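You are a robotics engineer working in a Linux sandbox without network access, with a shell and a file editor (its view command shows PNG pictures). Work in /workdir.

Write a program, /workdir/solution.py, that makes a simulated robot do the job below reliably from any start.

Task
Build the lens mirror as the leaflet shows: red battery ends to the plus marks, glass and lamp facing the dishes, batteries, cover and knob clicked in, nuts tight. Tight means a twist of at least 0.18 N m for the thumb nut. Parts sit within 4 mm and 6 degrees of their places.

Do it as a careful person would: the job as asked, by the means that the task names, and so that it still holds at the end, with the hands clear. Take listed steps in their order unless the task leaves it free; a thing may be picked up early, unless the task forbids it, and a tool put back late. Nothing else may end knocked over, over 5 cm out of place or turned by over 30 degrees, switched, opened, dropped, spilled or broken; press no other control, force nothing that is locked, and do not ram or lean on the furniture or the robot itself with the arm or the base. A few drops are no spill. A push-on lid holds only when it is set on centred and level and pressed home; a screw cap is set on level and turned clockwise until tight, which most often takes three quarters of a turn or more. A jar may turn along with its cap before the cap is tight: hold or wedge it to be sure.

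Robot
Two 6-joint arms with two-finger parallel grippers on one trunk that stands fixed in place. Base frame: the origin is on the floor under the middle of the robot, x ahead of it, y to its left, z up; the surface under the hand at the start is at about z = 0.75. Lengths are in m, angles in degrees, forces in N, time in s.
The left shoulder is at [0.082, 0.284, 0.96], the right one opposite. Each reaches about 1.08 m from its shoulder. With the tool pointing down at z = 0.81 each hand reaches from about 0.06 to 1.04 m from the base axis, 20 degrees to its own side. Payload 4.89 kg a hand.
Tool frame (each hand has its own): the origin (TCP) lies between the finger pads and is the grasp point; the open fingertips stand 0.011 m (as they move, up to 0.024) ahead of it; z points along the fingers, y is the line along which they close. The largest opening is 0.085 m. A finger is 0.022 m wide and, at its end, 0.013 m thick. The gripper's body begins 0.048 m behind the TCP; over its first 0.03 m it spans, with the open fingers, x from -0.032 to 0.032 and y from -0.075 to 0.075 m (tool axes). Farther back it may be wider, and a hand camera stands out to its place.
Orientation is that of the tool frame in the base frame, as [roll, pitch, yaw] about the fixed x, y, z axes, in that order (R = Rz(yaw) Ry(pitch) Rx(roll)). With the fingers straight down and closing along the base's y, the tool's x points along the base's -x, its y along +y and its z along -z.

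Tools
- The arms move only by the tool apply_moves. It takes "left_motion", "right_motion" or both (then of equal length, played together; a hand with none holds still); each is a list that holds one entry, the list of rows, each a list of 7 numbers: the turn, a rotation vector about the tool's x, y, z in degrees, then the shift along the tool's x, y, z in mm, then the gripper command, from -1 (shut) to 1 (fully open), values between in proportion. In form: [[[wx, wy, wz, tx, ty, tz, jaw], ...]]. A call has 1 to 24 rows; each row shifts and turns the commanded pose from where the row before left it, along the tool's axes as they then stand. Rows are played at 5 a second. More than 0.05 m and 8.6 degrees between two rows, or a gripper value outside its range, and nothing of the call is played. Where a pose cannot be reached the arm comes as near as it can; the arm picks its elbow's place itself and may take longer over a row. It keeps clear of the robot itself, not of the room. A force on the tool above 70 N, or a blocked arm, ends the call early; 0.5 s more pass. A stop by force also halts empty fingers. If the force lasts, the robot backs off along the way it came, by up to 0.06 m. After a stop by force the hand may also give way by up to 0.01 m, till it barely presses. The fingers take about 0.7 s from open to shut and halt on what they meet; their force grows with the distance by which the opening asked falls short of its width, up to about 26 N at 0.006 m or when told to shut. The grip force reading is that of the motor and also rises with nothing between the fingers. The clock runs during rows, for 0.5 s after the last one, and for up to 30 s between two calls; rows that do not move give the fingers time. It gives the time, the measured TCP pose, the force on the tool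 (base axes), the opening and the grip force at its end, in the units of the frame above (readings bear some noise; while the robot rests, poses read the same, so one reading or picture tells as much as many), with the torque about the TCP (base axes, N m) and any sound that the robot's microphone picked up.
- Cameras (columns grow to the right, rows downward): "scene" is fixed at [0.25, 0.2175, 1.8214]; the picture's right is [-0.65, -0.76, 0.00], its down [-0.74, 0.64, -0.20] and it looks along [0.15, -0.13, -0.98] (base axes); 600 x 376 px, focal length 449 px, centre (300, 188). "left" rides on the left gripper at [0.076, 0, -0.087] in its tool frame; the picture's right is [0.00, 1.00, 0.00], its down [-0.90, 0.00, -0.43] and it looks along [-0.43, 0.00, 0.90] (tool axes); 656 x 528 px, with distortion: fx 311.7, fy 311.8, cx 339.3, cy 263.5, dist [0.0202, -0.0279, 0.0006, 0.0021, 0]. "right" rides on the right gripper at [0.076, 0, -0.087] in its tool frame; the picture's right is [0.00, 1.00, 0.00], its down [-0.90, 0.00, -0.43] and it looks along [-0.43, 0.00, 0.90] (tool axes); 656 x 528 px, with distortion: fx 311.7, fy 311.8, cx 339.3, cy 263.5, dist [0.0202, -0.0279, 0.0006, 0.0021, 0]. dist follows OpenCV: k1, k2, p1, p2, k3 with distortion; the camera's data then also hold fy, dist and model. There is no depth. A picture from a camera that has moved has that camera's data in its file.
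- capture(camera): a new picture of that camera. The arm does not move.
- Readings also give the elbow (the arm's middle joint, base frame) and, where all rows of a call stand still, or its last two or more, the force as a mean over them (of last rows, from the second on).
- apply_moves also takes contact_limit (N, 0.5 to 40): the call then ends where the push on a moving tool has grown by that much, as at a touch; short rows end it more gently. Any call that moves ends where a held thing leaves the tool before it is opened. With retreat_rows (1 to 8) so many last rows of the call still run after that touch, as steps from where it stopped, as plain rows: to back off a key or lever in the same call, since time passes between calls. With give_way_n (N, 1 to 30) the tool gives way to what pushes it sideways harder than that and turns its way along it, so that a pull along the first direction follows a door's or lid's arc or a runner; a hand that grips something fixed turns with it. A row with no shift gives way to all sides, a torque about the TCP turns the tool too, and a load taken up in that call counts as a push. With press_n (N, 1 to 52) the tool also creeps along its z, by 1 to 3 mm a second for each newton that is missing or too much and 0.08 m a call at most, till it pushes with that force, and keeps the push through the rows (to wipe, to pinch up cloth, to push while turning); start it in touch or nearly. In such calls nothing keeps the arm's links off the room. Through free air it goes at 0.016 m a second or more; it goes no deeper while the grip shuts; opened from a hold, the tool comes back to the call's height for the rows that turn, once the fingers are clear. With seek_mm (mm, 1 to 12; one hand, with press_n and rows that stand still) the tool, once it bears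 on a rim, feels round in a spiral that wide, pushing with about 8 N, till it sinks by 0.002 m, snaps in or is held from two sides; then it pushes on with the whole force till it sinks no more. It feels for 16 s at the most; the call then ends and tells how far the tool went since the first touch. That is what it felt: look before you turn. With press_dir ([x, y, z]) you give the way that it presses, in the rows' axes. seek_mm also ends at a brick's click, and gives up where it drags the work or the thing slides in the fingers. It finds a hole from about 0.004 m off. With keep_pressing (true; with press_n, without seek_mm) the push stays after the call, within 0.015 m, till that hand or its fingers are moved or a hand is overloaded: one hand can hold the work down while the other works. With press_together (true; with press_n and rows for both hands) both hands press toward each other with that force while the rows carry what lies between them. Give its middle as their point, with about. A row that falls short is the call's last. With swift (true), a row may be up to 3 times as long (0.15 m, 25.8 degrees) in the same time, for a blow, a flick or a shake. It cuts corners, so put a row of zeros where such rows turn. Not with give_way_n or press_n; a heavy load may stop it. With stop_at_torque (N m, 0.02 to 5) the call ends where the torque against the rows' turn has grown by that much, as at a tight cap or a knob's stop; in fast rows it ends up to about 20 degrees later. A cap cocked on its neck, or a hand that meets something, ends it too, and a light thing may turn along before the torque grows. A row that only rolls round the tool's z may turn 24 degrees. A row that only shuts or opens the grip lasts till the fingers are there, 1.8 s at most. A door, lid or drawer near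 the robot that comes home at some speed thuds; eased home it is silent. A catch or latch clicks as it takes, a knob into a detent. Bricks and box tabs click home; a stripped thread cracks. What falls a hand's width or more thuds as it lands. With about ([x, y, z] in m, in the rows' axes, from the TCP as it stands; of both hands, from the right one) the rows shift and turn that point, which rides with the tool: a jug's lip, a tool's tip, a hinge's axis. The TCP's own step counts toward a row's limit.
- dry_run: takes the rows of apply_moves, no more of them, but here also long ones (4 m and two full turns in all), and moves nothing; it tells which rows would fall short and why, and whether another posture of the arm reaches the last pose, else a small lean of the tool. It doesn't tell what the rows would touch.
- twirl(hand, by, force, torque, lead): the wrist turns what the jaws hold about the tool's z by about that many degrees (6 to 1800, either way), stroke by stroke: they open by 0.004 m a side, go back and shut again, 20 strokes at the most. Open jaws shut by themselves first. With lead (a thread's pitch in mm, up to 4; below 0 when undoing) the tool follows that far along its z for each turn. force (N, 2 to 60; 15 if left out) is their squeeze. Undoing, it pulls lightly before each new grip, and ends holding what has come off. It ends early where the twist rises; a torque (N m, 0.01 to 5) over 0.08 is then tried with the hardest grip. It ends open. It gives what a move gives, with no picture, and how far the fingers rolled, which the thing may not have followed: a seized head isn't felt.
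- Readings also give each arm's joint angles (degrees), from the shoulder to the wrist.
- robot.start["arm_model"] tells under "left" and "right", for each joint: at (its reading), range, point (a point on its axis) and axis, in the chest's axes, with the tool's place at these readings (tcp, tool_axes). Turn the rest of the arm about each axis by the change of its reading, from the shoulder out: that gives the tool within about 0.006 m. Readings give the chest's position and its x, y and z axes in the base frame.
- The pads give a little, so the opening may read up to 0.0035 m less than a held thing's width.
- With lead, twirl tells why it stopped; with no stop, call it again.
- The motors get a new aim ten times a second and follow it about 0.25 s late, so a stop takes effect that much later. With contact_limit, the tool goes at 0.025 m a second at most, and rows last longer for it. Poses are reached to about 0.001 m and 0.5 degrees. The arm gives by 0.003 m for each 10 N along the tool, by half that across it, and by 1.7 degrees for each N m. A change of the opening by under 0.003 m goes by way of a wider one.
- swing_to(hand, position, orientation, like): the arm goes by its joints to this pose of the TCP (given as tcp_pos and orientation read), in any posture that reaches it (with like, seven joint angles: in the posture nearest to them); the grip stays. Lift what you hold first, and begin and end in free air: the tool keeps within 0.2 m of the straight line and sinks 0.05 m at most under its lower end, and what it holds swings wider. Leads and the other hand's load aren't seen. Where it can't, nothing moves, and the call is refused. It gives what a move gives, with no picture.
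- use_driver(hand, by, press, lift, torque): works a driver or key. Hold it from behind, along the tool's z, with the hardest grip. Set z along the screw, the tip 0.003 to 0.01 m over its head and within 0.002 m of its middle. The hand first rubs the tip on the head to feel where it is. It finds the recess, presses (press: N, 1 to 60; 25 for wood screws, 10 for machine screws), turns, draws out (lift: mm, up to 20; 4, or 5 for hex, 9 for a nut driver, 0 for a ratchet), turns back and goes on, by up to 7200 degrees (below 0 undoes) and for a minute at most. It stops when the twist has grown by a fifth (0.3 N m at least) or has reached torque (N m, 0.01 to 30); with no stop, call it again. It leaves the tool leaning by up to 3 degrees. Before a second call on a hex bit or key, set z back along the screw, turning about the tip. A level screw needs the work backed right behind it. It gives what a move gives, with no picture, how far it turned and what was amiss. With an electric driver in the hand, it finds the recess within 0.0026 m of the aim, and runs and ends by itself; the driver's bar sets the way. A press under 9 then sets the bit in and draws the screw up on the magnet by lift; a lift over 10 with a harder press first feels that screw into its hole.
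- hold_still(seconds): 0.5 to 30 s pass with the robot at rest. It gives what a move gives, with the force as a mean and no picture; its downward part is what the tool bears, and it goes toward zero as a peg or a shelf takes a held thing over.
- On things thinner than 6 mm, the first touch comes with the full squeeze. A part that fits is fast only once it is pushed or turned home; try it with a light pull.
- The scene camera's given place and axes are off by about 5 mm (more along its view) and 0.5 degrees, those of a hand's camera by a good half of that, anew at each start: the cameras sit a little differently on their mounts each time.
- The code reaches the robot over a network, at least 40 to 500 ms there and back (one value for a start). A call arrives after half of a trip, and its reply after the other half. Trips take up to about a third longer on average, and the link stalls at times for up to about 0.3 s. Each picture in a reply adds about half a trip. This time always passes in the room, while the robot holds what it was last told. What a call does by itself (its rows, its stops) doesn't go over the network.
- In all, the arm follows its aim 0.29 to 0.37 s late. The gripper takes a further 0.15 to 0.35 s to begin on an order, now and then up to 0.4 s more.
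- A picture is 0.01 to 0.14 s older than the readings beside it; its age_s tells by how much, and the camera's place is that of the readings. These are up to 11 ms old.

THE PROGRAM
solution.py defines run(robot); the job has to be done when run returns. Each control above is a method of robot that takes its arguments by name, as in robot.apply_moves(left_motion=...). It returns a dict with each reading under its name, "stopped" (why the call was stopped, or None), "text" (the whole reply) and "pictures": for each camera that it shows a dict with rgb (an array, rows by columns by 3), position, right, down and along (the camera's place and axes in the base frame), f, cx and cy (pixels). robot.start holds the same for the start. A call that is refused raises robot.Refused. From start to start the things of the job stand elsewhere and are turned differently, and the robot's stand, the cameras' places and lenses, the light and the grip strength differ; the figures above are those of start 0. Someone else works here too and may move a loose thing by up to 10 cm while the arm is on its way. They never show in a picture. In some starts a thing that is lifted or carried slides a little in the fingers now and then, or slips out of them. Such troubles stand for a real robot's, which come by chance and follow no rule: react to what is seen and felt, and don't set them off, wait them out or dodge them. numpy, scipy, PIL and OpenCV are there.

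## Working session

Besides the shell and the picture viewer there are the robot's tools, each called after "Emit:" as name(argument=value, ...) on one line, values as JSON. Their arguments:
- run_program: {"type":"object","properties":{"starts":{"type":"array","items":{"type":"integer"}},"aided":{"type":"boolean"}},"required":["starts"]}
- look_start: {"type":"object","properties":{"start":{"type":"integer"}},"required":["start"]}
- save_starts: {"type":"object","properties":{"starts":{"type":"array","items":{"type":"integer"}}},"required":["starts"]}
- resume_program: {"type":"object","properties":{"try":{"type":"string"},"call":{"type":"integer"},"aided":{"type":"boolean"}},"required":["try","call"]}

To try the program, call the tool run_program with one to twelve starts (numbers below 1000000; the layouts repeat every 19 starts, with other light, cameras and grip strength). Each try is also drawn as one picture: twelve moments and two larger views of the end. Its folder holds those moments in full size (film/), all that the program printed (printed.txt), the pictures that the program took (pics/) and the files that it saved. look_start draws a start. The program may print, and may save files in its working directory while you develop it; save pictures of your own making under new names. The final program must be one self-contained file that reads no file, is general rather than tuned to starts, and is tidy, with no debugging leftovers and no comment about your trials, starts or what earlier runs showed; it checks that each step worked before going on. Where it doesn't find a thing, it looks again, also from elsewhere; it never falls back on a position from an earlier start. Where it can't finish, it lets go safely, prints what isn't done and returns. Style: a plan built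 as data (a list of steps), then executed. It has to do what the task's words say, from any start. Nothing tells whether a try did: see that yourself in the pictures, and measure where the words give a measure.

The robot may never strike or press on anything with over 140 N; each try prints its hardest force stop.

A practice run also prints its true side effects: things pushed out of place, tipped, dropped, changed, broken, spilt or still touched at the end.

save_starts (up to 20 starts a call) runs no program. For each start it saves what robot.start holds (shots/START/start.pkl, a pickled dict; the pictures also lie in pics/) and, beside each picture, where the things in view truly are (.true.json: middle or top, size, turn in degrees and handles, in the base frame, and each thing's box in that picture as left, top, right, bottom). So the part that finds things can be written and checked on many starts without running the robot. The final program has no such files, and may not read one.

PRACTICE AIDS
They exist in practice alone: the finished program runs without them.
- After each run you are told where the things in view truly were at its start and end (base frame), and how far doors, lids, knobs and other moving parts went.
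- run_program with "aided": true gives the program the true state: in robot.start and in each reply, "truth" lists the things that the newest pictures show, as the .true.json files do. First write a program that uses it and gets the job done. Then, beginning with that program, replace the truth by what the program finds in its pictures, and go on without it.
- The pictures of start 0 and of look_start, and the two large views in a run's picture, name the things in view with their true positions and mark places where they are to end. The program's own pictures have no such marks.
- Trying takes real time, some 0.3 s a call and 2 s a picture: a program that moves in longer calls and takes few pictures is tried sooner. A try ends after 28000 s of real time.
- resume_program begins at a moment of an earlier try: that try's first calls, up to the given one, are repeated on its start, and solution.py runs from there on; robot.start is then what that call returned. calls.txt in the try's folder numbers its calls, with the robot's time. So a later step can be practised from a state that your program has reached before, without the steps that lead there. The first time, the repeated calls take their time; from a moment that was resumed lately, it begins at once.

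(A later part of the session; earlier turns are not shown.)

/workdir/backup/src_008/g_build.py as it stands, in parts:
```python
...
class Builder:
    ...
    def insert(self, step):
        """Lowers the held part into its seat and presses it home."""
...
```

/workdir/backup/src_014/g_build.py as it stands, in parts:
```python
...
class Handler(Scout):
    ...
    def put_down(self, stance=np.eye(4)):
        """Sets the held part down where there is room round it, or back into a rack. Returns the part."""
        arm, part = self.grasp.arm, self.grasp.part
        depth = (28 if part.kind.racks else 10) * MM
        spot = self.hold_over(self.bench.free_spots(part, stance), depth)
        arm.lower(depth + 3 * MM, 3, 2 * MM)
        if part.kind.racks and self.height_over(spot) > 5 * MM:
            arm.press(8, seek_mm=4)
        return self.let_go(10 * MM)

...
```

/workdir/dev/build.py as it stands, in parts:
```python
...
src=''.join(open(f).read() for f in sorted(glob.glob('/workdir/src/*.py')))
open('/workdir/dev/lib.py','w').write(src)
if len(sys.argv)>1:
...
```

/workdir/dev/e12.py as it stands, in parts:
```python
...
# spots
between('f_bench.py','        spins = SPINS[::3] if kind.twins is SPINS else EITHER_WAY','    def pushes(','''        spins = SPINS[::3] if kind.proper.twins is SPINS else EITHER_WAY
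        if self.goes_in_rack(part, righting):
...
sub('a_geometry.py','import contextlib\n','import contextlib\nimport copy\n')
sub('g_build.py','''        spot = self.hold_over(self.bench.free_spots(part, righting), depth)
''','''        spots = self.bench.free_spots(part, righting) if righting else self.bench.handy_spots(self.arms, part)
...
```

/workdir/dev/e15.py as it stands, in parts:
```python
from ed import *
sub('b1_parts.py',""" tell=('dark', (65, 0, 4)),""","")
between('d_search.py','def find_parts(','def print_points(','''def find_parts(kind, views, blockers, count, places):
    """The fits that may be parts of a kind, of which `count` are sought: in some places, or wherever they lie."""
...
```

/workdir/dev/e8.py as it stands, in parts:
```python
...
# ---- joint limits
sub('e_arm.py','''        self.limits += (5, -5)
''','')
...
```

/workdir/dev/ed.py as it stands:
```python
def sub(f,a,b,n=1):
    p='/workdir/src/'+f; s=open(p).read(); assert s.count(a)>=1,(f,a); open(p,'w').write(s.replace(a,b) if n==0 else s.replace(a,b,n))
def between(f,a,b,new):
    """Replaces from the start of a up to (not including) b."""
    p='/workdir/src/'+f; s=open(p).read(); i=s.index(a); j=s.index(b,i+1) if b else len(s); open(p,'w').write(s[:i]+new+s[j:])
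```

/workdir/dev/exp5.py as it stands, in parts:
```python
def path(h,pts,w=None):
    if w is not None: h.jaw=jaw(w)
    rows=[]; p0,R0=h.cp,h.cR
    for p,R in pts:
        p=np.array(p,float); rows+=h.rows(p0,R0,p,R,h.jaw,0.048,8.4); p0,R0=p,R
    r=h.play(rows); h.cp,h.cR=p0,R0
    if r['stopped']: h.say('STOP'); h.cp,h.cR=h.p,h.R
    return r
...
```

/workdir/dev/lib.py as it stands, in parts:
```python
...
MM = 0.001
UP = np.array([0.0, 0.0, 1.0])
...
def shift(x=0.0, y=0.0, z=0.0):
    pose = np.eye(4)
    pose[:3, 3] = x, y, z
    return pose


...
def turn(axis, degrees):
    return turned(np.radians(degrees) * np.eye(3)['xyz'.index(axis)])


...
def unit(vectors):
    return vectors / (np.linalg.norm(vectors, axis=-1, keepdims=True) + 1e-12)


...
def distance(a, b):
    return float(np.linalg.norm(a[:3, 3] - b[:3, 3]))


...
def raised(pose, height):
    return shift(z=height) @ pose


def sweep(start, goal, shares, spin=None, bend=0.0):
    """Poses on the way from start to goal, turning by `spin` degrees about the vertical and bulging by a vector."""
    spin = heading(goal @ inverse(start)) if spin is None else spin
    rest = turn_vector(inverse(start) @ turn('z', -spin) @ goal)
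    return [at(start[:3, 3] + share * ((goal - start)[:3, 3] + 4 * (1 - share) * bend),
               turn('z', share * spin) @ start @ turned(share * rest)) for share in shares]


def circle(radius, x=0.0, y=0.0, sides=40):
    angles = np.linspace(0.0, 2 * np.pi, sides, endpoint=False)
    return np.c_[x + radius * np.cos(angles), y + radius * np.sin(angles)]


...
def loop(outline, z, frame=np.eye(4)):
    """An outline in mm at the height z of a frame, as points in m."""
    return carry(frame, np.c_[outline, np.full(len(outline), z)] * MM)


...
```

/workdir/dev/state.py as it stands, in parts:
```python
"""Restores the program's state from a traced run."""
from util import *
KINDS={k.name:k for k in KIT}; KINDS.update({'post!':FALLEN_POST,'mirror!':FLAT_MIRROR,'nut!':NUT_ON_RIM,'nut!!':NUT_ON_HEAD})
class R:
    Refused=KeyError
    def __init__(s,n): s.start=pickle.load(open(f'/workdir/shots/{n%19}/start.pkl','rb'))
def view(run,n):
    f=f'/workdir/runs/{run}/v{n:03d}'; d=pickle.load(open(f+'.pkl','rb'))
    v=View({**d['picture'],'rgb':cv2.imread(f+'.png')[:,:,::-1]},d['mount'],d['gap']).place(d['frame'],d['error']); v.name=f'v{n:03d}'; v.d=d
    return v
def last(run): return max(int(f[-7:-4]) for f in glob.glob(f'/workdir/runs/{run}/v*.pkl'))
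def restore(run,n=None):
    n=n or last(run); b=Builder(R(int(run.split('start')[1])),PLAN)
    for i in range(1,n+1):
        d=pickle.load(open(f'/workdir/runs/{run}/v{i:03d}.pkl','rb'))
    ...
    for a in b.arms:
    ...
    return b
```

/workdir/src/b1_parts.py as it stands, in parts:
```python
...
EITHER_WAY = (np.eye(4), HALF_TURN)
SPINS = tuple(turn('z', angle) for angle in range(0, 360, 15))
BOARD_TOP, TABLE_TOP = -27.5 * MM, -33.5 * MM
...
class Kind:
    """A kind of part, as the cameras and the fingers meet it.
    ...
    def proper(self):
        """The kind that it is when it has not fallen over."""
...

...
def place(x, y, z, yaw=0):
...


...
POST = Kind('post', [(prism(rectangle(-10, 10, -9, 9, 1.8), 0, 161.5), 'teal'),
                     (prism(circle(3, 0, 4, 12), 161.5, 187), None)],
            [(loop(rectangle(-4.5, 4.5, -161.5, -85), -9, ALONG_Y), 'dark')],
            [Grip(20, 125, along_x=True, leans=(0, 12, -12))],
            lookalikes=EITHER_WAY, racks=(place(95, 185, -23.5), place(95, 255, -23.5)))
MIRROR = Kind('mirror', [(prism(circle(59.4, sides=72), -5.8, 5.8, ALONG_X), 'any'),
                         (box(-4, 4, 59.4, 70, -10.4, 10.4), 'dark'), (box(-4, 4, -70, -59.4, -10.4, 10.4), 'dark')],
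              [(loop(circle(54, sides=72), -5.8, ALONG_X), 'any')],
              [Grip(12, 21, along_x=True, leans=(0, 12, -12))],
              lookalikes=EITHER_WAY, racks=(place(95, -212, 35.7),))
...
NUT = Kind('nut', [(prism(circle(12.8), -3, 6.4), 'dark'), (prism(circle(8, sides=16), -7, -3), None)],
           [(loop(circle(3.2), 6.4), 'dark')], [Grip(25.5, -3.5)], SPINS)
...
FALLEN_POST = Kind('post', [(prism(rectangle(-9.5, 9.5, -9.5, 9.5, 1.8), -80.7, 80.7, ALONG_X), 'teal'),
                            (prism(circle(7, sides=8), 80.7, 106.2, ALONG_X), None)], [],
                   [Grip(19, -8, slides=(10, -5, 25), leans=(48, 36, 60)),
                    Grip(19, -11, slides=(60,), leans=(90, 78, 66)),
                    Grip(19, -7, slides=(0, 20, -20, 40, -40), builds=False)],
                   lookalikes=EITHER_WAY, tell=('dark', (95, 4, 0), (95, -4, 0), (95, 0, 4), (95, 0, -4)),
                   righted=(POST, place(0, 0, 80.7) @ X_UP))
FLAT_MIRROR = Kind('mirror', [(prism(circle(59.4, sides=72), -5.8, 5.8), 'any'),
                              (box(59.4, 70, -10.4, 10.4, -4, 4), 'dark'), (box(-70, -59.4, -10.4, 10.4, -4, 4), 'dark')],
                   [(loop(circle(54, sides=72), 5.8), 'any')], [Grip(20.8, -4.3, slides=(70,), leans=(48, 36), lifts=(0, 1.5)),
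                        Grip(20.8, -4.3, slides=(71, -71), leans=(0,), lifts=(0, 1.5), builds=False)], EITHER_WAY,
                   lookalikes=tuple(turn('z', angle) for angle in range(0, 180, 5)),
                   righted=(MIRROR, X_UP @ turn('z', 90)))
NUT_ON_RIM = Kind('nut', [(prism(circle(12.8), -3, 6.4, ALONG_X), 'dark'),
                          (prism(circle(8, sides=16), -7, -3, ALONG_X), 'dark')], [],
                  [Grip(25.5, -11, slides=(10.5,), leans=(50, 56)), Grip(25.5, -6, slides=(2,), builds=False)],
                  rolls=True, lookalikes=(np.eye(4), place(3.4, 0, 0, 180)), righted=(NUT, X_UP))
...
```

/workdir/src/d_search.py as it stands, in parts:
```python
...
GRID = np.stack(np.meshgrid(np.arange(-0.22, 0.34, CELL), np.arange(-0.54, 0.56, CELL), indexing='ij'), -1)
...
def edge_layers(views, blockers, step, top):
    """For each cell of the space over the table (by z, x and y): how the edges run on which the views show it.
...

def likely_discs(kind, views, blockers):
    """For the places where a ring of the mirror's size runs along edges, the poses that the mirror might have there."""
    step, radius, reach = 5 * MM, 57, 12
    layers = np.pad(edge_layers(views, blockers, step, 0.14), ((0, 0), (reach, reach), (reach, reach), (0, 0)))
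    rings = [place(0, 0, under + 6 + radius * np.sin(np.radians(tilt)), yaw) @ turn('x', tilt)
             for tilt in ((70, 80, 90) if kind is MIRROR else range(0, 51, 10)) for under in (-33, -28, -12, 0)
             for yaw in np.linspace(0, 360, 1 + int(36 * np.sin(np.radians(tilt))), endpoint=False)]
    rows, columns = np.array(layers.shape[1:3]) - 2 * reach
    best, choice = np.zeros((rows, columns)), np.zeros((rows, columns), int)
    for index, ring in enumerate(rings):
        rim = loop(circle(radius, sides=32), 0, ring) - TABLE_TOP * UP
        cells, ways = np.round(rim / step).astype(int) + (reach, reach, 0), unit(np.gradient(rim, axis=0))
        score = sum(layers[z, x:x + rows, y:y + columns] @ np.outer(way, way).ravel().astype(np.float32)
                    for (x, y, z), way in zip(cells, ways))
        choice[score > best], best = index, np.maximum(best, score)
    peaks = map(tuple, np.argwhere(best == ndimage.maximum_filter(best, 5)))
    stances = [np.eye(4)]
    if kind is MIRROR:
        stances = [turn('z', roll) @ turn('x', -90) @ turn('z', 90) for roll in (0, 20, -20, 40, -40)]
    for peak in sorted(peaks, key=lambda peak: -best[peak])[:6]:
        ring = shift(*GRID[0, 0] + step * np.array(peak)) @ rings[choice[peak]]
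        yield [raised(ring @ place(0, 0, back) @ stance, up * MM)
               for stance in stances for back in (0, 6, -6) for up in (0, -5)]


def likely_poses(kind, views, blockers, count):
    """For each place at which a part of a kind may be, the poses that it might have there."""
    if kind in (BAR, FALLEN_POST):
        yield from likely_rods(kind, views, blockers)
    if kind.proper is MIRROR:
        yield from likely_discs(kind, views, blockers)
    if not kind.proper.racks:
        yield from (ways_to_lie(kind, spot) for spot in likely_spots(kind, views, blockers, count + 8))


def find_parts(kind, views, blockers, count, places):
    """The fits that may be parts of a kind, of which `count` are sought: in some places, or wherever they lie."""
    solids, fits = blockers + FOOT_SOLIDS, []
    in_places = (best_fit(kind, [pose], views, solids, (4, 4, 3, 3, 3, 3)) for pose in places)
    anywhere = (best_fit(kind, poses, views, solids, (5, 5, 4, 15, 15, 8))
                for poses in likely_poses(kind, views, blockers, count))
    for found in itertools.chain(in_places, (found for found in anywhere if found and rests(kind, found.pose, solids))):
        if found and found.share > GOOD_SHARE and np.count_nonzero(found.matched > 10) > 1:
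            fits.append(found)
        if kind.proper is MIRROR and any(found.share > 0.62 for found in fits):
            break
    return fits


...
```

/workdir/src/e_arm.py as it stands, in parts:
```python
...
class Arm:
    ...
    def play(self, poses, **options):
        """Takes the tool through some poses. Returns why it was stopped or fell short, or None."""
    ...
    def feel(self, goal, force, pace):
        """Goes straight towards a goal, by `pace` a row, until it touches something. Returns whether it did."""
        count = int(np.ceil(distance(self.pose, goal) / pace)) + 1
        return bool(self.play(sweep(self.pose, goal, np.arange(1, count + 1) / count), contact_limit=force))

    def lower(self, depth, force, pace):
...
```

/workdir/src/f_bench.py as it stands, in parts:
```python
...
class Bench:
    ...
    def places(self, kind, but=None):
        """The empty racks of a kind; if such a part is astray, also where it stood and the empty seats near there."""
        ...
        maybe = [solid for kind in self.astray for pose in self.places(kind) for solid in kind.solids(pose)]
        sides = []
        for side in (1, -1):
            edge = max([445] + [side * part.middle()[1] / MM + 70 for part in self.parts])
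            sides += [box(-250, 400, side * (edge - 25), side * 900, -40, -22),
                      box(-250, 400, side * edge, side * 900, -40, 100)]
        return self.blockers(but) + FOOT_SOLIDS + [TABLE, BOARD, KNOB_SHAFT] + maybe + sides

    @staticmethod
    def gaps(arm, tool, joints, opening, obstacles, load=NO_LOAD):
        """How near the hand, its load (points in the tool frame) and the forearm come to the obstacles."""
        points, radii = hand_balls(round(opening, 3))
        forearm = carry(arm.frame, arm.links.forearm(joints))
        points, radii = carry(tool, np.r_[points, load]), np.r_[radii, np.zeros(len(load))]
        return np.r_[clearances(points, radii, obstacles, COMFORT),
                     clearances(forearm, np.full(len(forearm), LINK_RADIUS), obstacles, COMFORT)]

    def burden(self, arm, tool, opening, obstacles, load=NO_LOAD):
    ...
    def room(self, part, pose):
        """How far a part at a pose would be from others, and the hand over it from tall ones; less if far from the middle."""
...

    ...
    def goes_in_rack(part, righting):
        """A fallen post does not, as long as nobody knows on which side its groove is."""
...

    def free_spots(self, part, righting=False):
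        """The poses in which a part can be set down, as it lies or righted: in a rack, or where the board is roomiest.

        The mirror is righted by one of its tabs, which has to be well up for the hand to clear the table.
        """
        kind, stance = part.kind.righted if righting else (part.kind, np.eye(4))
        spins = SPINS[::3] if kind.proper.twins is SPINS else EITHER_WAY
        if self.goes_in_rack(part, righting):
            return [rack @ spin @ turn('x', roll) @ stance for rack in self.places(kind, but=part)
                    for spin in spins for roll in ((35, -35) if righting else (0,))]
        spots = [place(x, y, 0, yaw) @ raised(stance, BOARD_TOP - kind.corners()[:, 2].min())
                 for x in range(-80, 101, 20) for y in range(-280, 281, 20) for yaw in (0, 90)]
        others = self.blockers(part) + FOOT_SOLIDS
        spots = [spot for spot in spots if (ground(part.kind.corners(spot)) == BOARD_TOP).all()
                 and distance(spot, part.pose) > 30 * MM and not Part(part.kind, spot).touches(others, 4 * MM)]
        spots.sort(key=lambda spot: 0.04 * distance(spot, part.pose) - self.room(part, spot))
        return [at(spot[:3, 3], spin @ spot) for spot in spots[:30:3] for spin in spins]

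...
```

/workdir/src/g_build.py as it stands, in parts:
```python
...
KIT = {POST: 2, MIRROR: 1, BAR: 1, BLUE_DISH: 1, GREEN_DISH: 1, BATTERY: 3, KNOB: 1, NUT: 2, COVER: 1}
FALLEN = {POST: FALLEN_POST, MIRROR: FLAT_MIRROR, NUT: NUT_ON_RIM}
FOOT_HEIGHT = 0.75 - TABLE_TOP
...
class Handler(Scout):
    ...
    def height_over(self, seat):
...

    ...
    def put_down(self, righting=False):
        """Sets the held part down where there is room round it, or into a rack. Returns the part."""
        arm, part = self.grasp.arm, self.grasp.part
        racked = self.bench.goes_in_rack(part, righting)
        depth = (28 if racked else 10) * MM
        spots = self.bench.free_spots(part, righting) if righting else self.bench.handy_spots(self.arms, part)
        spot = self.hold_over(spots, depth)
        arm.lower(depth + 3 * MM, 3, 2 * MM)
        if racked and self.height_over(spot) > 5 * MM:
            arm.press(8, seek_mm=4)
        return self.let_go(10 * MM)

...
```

```bash
cd /workdir/dev; cat > /tmp/e1.py <<'EOF'
import sys; sys.path.insert(0,'/workdir/dev')
from ed import *
between('b1_parts.py', "FLAT_MIRROR = Kind(", "NUT_ON_RIM = Kind(", "")
between('d_search.py', "def likely_discs(", "def likely_poses(", '''def likely_discs(views, blockers):
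    """For the places where an upright ring of the mirror's size runs along edges, the poses that it might have."""
    step, radius, reach = 5 * MM, 57, 12
    layers = np.pad(edge_layers(views, blockers, step, 0.14), ((0, 0), (reach, reach), (reach, reach), (0, 0)))
    rings = [place(0, 0, under + 6 + radius * np.sin(np.radians(tilt)), yaw) @ turn('x', tilt)
             for tilt in (70, 80, 90) for under in (-33, -28, -12, 0) for yaw in range(0, 360, 10)]
    rows, columns = np.array(layers.shape[1:3]) - 2 * reach
    best, choice = np.zeros((rows, columns)), np.zeros((rows, columns), int)
    for index, ring in enumerate(rings):
        rim = loop(circle(radius, sides=32), 0, ring) - TABLE_TOP * UP
        cells, ways = np.round(rim / step).astype(int) + (reach, reach, 0), unit(np.gradient(rim, axis=0))
        score = sum(layers[z, x:x + rows, y:y + columns] @ np.outer(way, way).ravel().astype(np.float32)
                    for (x, y, z), way in zip(cells, ways))
        choice[score > best], best = index, np.maximum(best, score)
    peaks = map(tuple, np.argwhere(best == ndimage.maximum_filter(best, 5)))
    stances = [turn('z', roll) @ turn('x', -90) @ turn('z', 90) for roll in (0, 20, -20, 40, -40)]
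    for peak in sorted(peaks, key=lambda peak: -best[peak])[:6]:
        ring = shift(*GRID[0, 0] + step * np.array(peak)) @ rings[choice[peak]]
        yield [raised(ring @ place(0, 0, back) @ stance, up * MM)
               for stance in stances for back in (0, 6, -6) for up in (0, -5)]


''')
sub('d_search.py', """    if kind.proper is MIRROR:
        yield from likely_discs(kind, views, blockers)""", """    if kind is MIRROR:
        yield from likely_discs(views, blockers)""")
sub('d_search.py', "if kind.proper is MIRROR and any(", "if kind is MIRROR and any(")
between('f_bench.py', "    @staticmethod\n    def goes_in_rack(", "        spots = [place(x, y, 0, yaw)", '''    def free_spots(self, part, righting=False):
        """The poses in which a part can be set down, as it lies or righted: in a rack, or where there is most room.

        A fallen post does not go into a rack, as nobody knows yet on which side its groove is.
        """
        kind, stance = part.kind.righted if righting else (part.kind, np.eye(4))
        spins = SPINS[::3] if kind.proper.twins is SPINS else EITHER_WAY
        if part.kind.racks:
            return [rack @ spin for rack in self.places(kind, but=part) for spin in spins]
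''')
sub('g_build.py', "FALLEN = {POST: FALLEN_POST, MIRROR: FLAT_MIRROR, NUT: NUT_ON_RIM}", "FALLEN = {POST: FALLEN_POST, NUT: NUT_ON_RIM}")
sub('g_build.py', """        racked = self.bench.goes_in_rack(part, righting)
        depth = (28 if racked else 10) * MM
""", """        depth = (28 if part.kind.racks else 10) * MM
""")
sub('g_build.py', "if racked and self.height_over(spot)", "if part.kind.racks and self.height_over(spot)")
sub('e_arm.py', '''        """Goes straight towards a goal, by `pace` a row, until it touches something. Returns whether it did."""
        count = int(np.ceil(distance(self.pose, goal) / pace)) + 1
        return bool(self.play(sweep(self.pose, goal, np.arange(1, count + 1) / count), contact_limit=force))
''', '''        """Goes straight towards a goal, by `pace` a row. Returns whether a touch, or the arm's reach, stopped it."""
        count = int(np.ceil(distance(self.pose, goal) / pace)) + 1
        with contextlib.suppress(OutOfReach):
            return bool(self.play(sweep(self.pose, goal, np.arange(1, count + 1) / count), contact_limit=force))
        return True
''')
EOF
python /tmp/e1.py; sed -i "s/'mirror!':FLAT_MIRROR,//" state.py; python build.py trace.py; python -c "import lib"; cat t_stock.py | head -30; time python t_stock.py 0 1 2>&1 | tail -12
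```

```text
from state import *
for s in sys.argv[1:]:
    run='012_start'+s
    n=int([l for l in open(f'/workdir/runs/{run}/trace.txt').read().split('STOCK')[0].split('\n') if 'pic v' in l][-1].split('pic v')[1][:3])
    b=restore(run,n+1); old=b.bench.parts; V=[view(run,i) for i in range(1,n+1)]
    C={}
    for i in range(n+1,last(run)+1):
        d=pickle.load(open(f'/workdir/runs/{run}/v{i:03d}.pkl','rb')); C.setdefault(d['side'],(d['frame'],d['error']))
    for v in V: v.place(*C[v.d['side']])
    b.bench.parts=[]; t=time.time(); b.take_stock(V)
    print(s,len(old),len(b.bench.parts),round(time.time()-t),[(p.kind.name,round(min([distance(p.pose,o.pose) for o in old if o.kind is p.kind]+[1])*1e3,1)) for p in b.bench.parts if min([distance(p.pose,o.pose) for o in old if o.kind is p.kind]+[1])>0.0006],flush=True)
Traceback (most recent call last):
  File "/workdir/dev/t_stock.py", line 4, in <module>
    n=int([l for l in open(f'/workdir/runs/{run}/trace.txt').read().split('STOCK')[0].split('\n') if 'pic v' in l][-1].split('pic v')[1][:3])
                      ~~~~^^^^^^^^^^^^^^^^^^^^^^^^^^^^^^^^^^
FileNotFoundError: [Errno 2] No such file or directory: '/workdir/runs/012_start0/trace.txt'
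real	0m0.532s
user	0m0.685s
sys	0m0.096s
```

```bash
cd /workdir/dev; ls ../runs | grep 012; time python t_stock.py 6 2>&1 | tail -12; df -h /workdir | tail -1; du -sh ../runs
```

```text
012_start1
012_start10
012_start12
012_start13
012_start14
012_start18
012_start2
012_start3
012_start4
012_start5
012_start6
012_start9
6 13 13 48 []
/dev/vda        252G  5.0G   77G   7% /
3.5G	../runs
real	0m50.261s
user	0m40.385s
sys	0m10.658s
```

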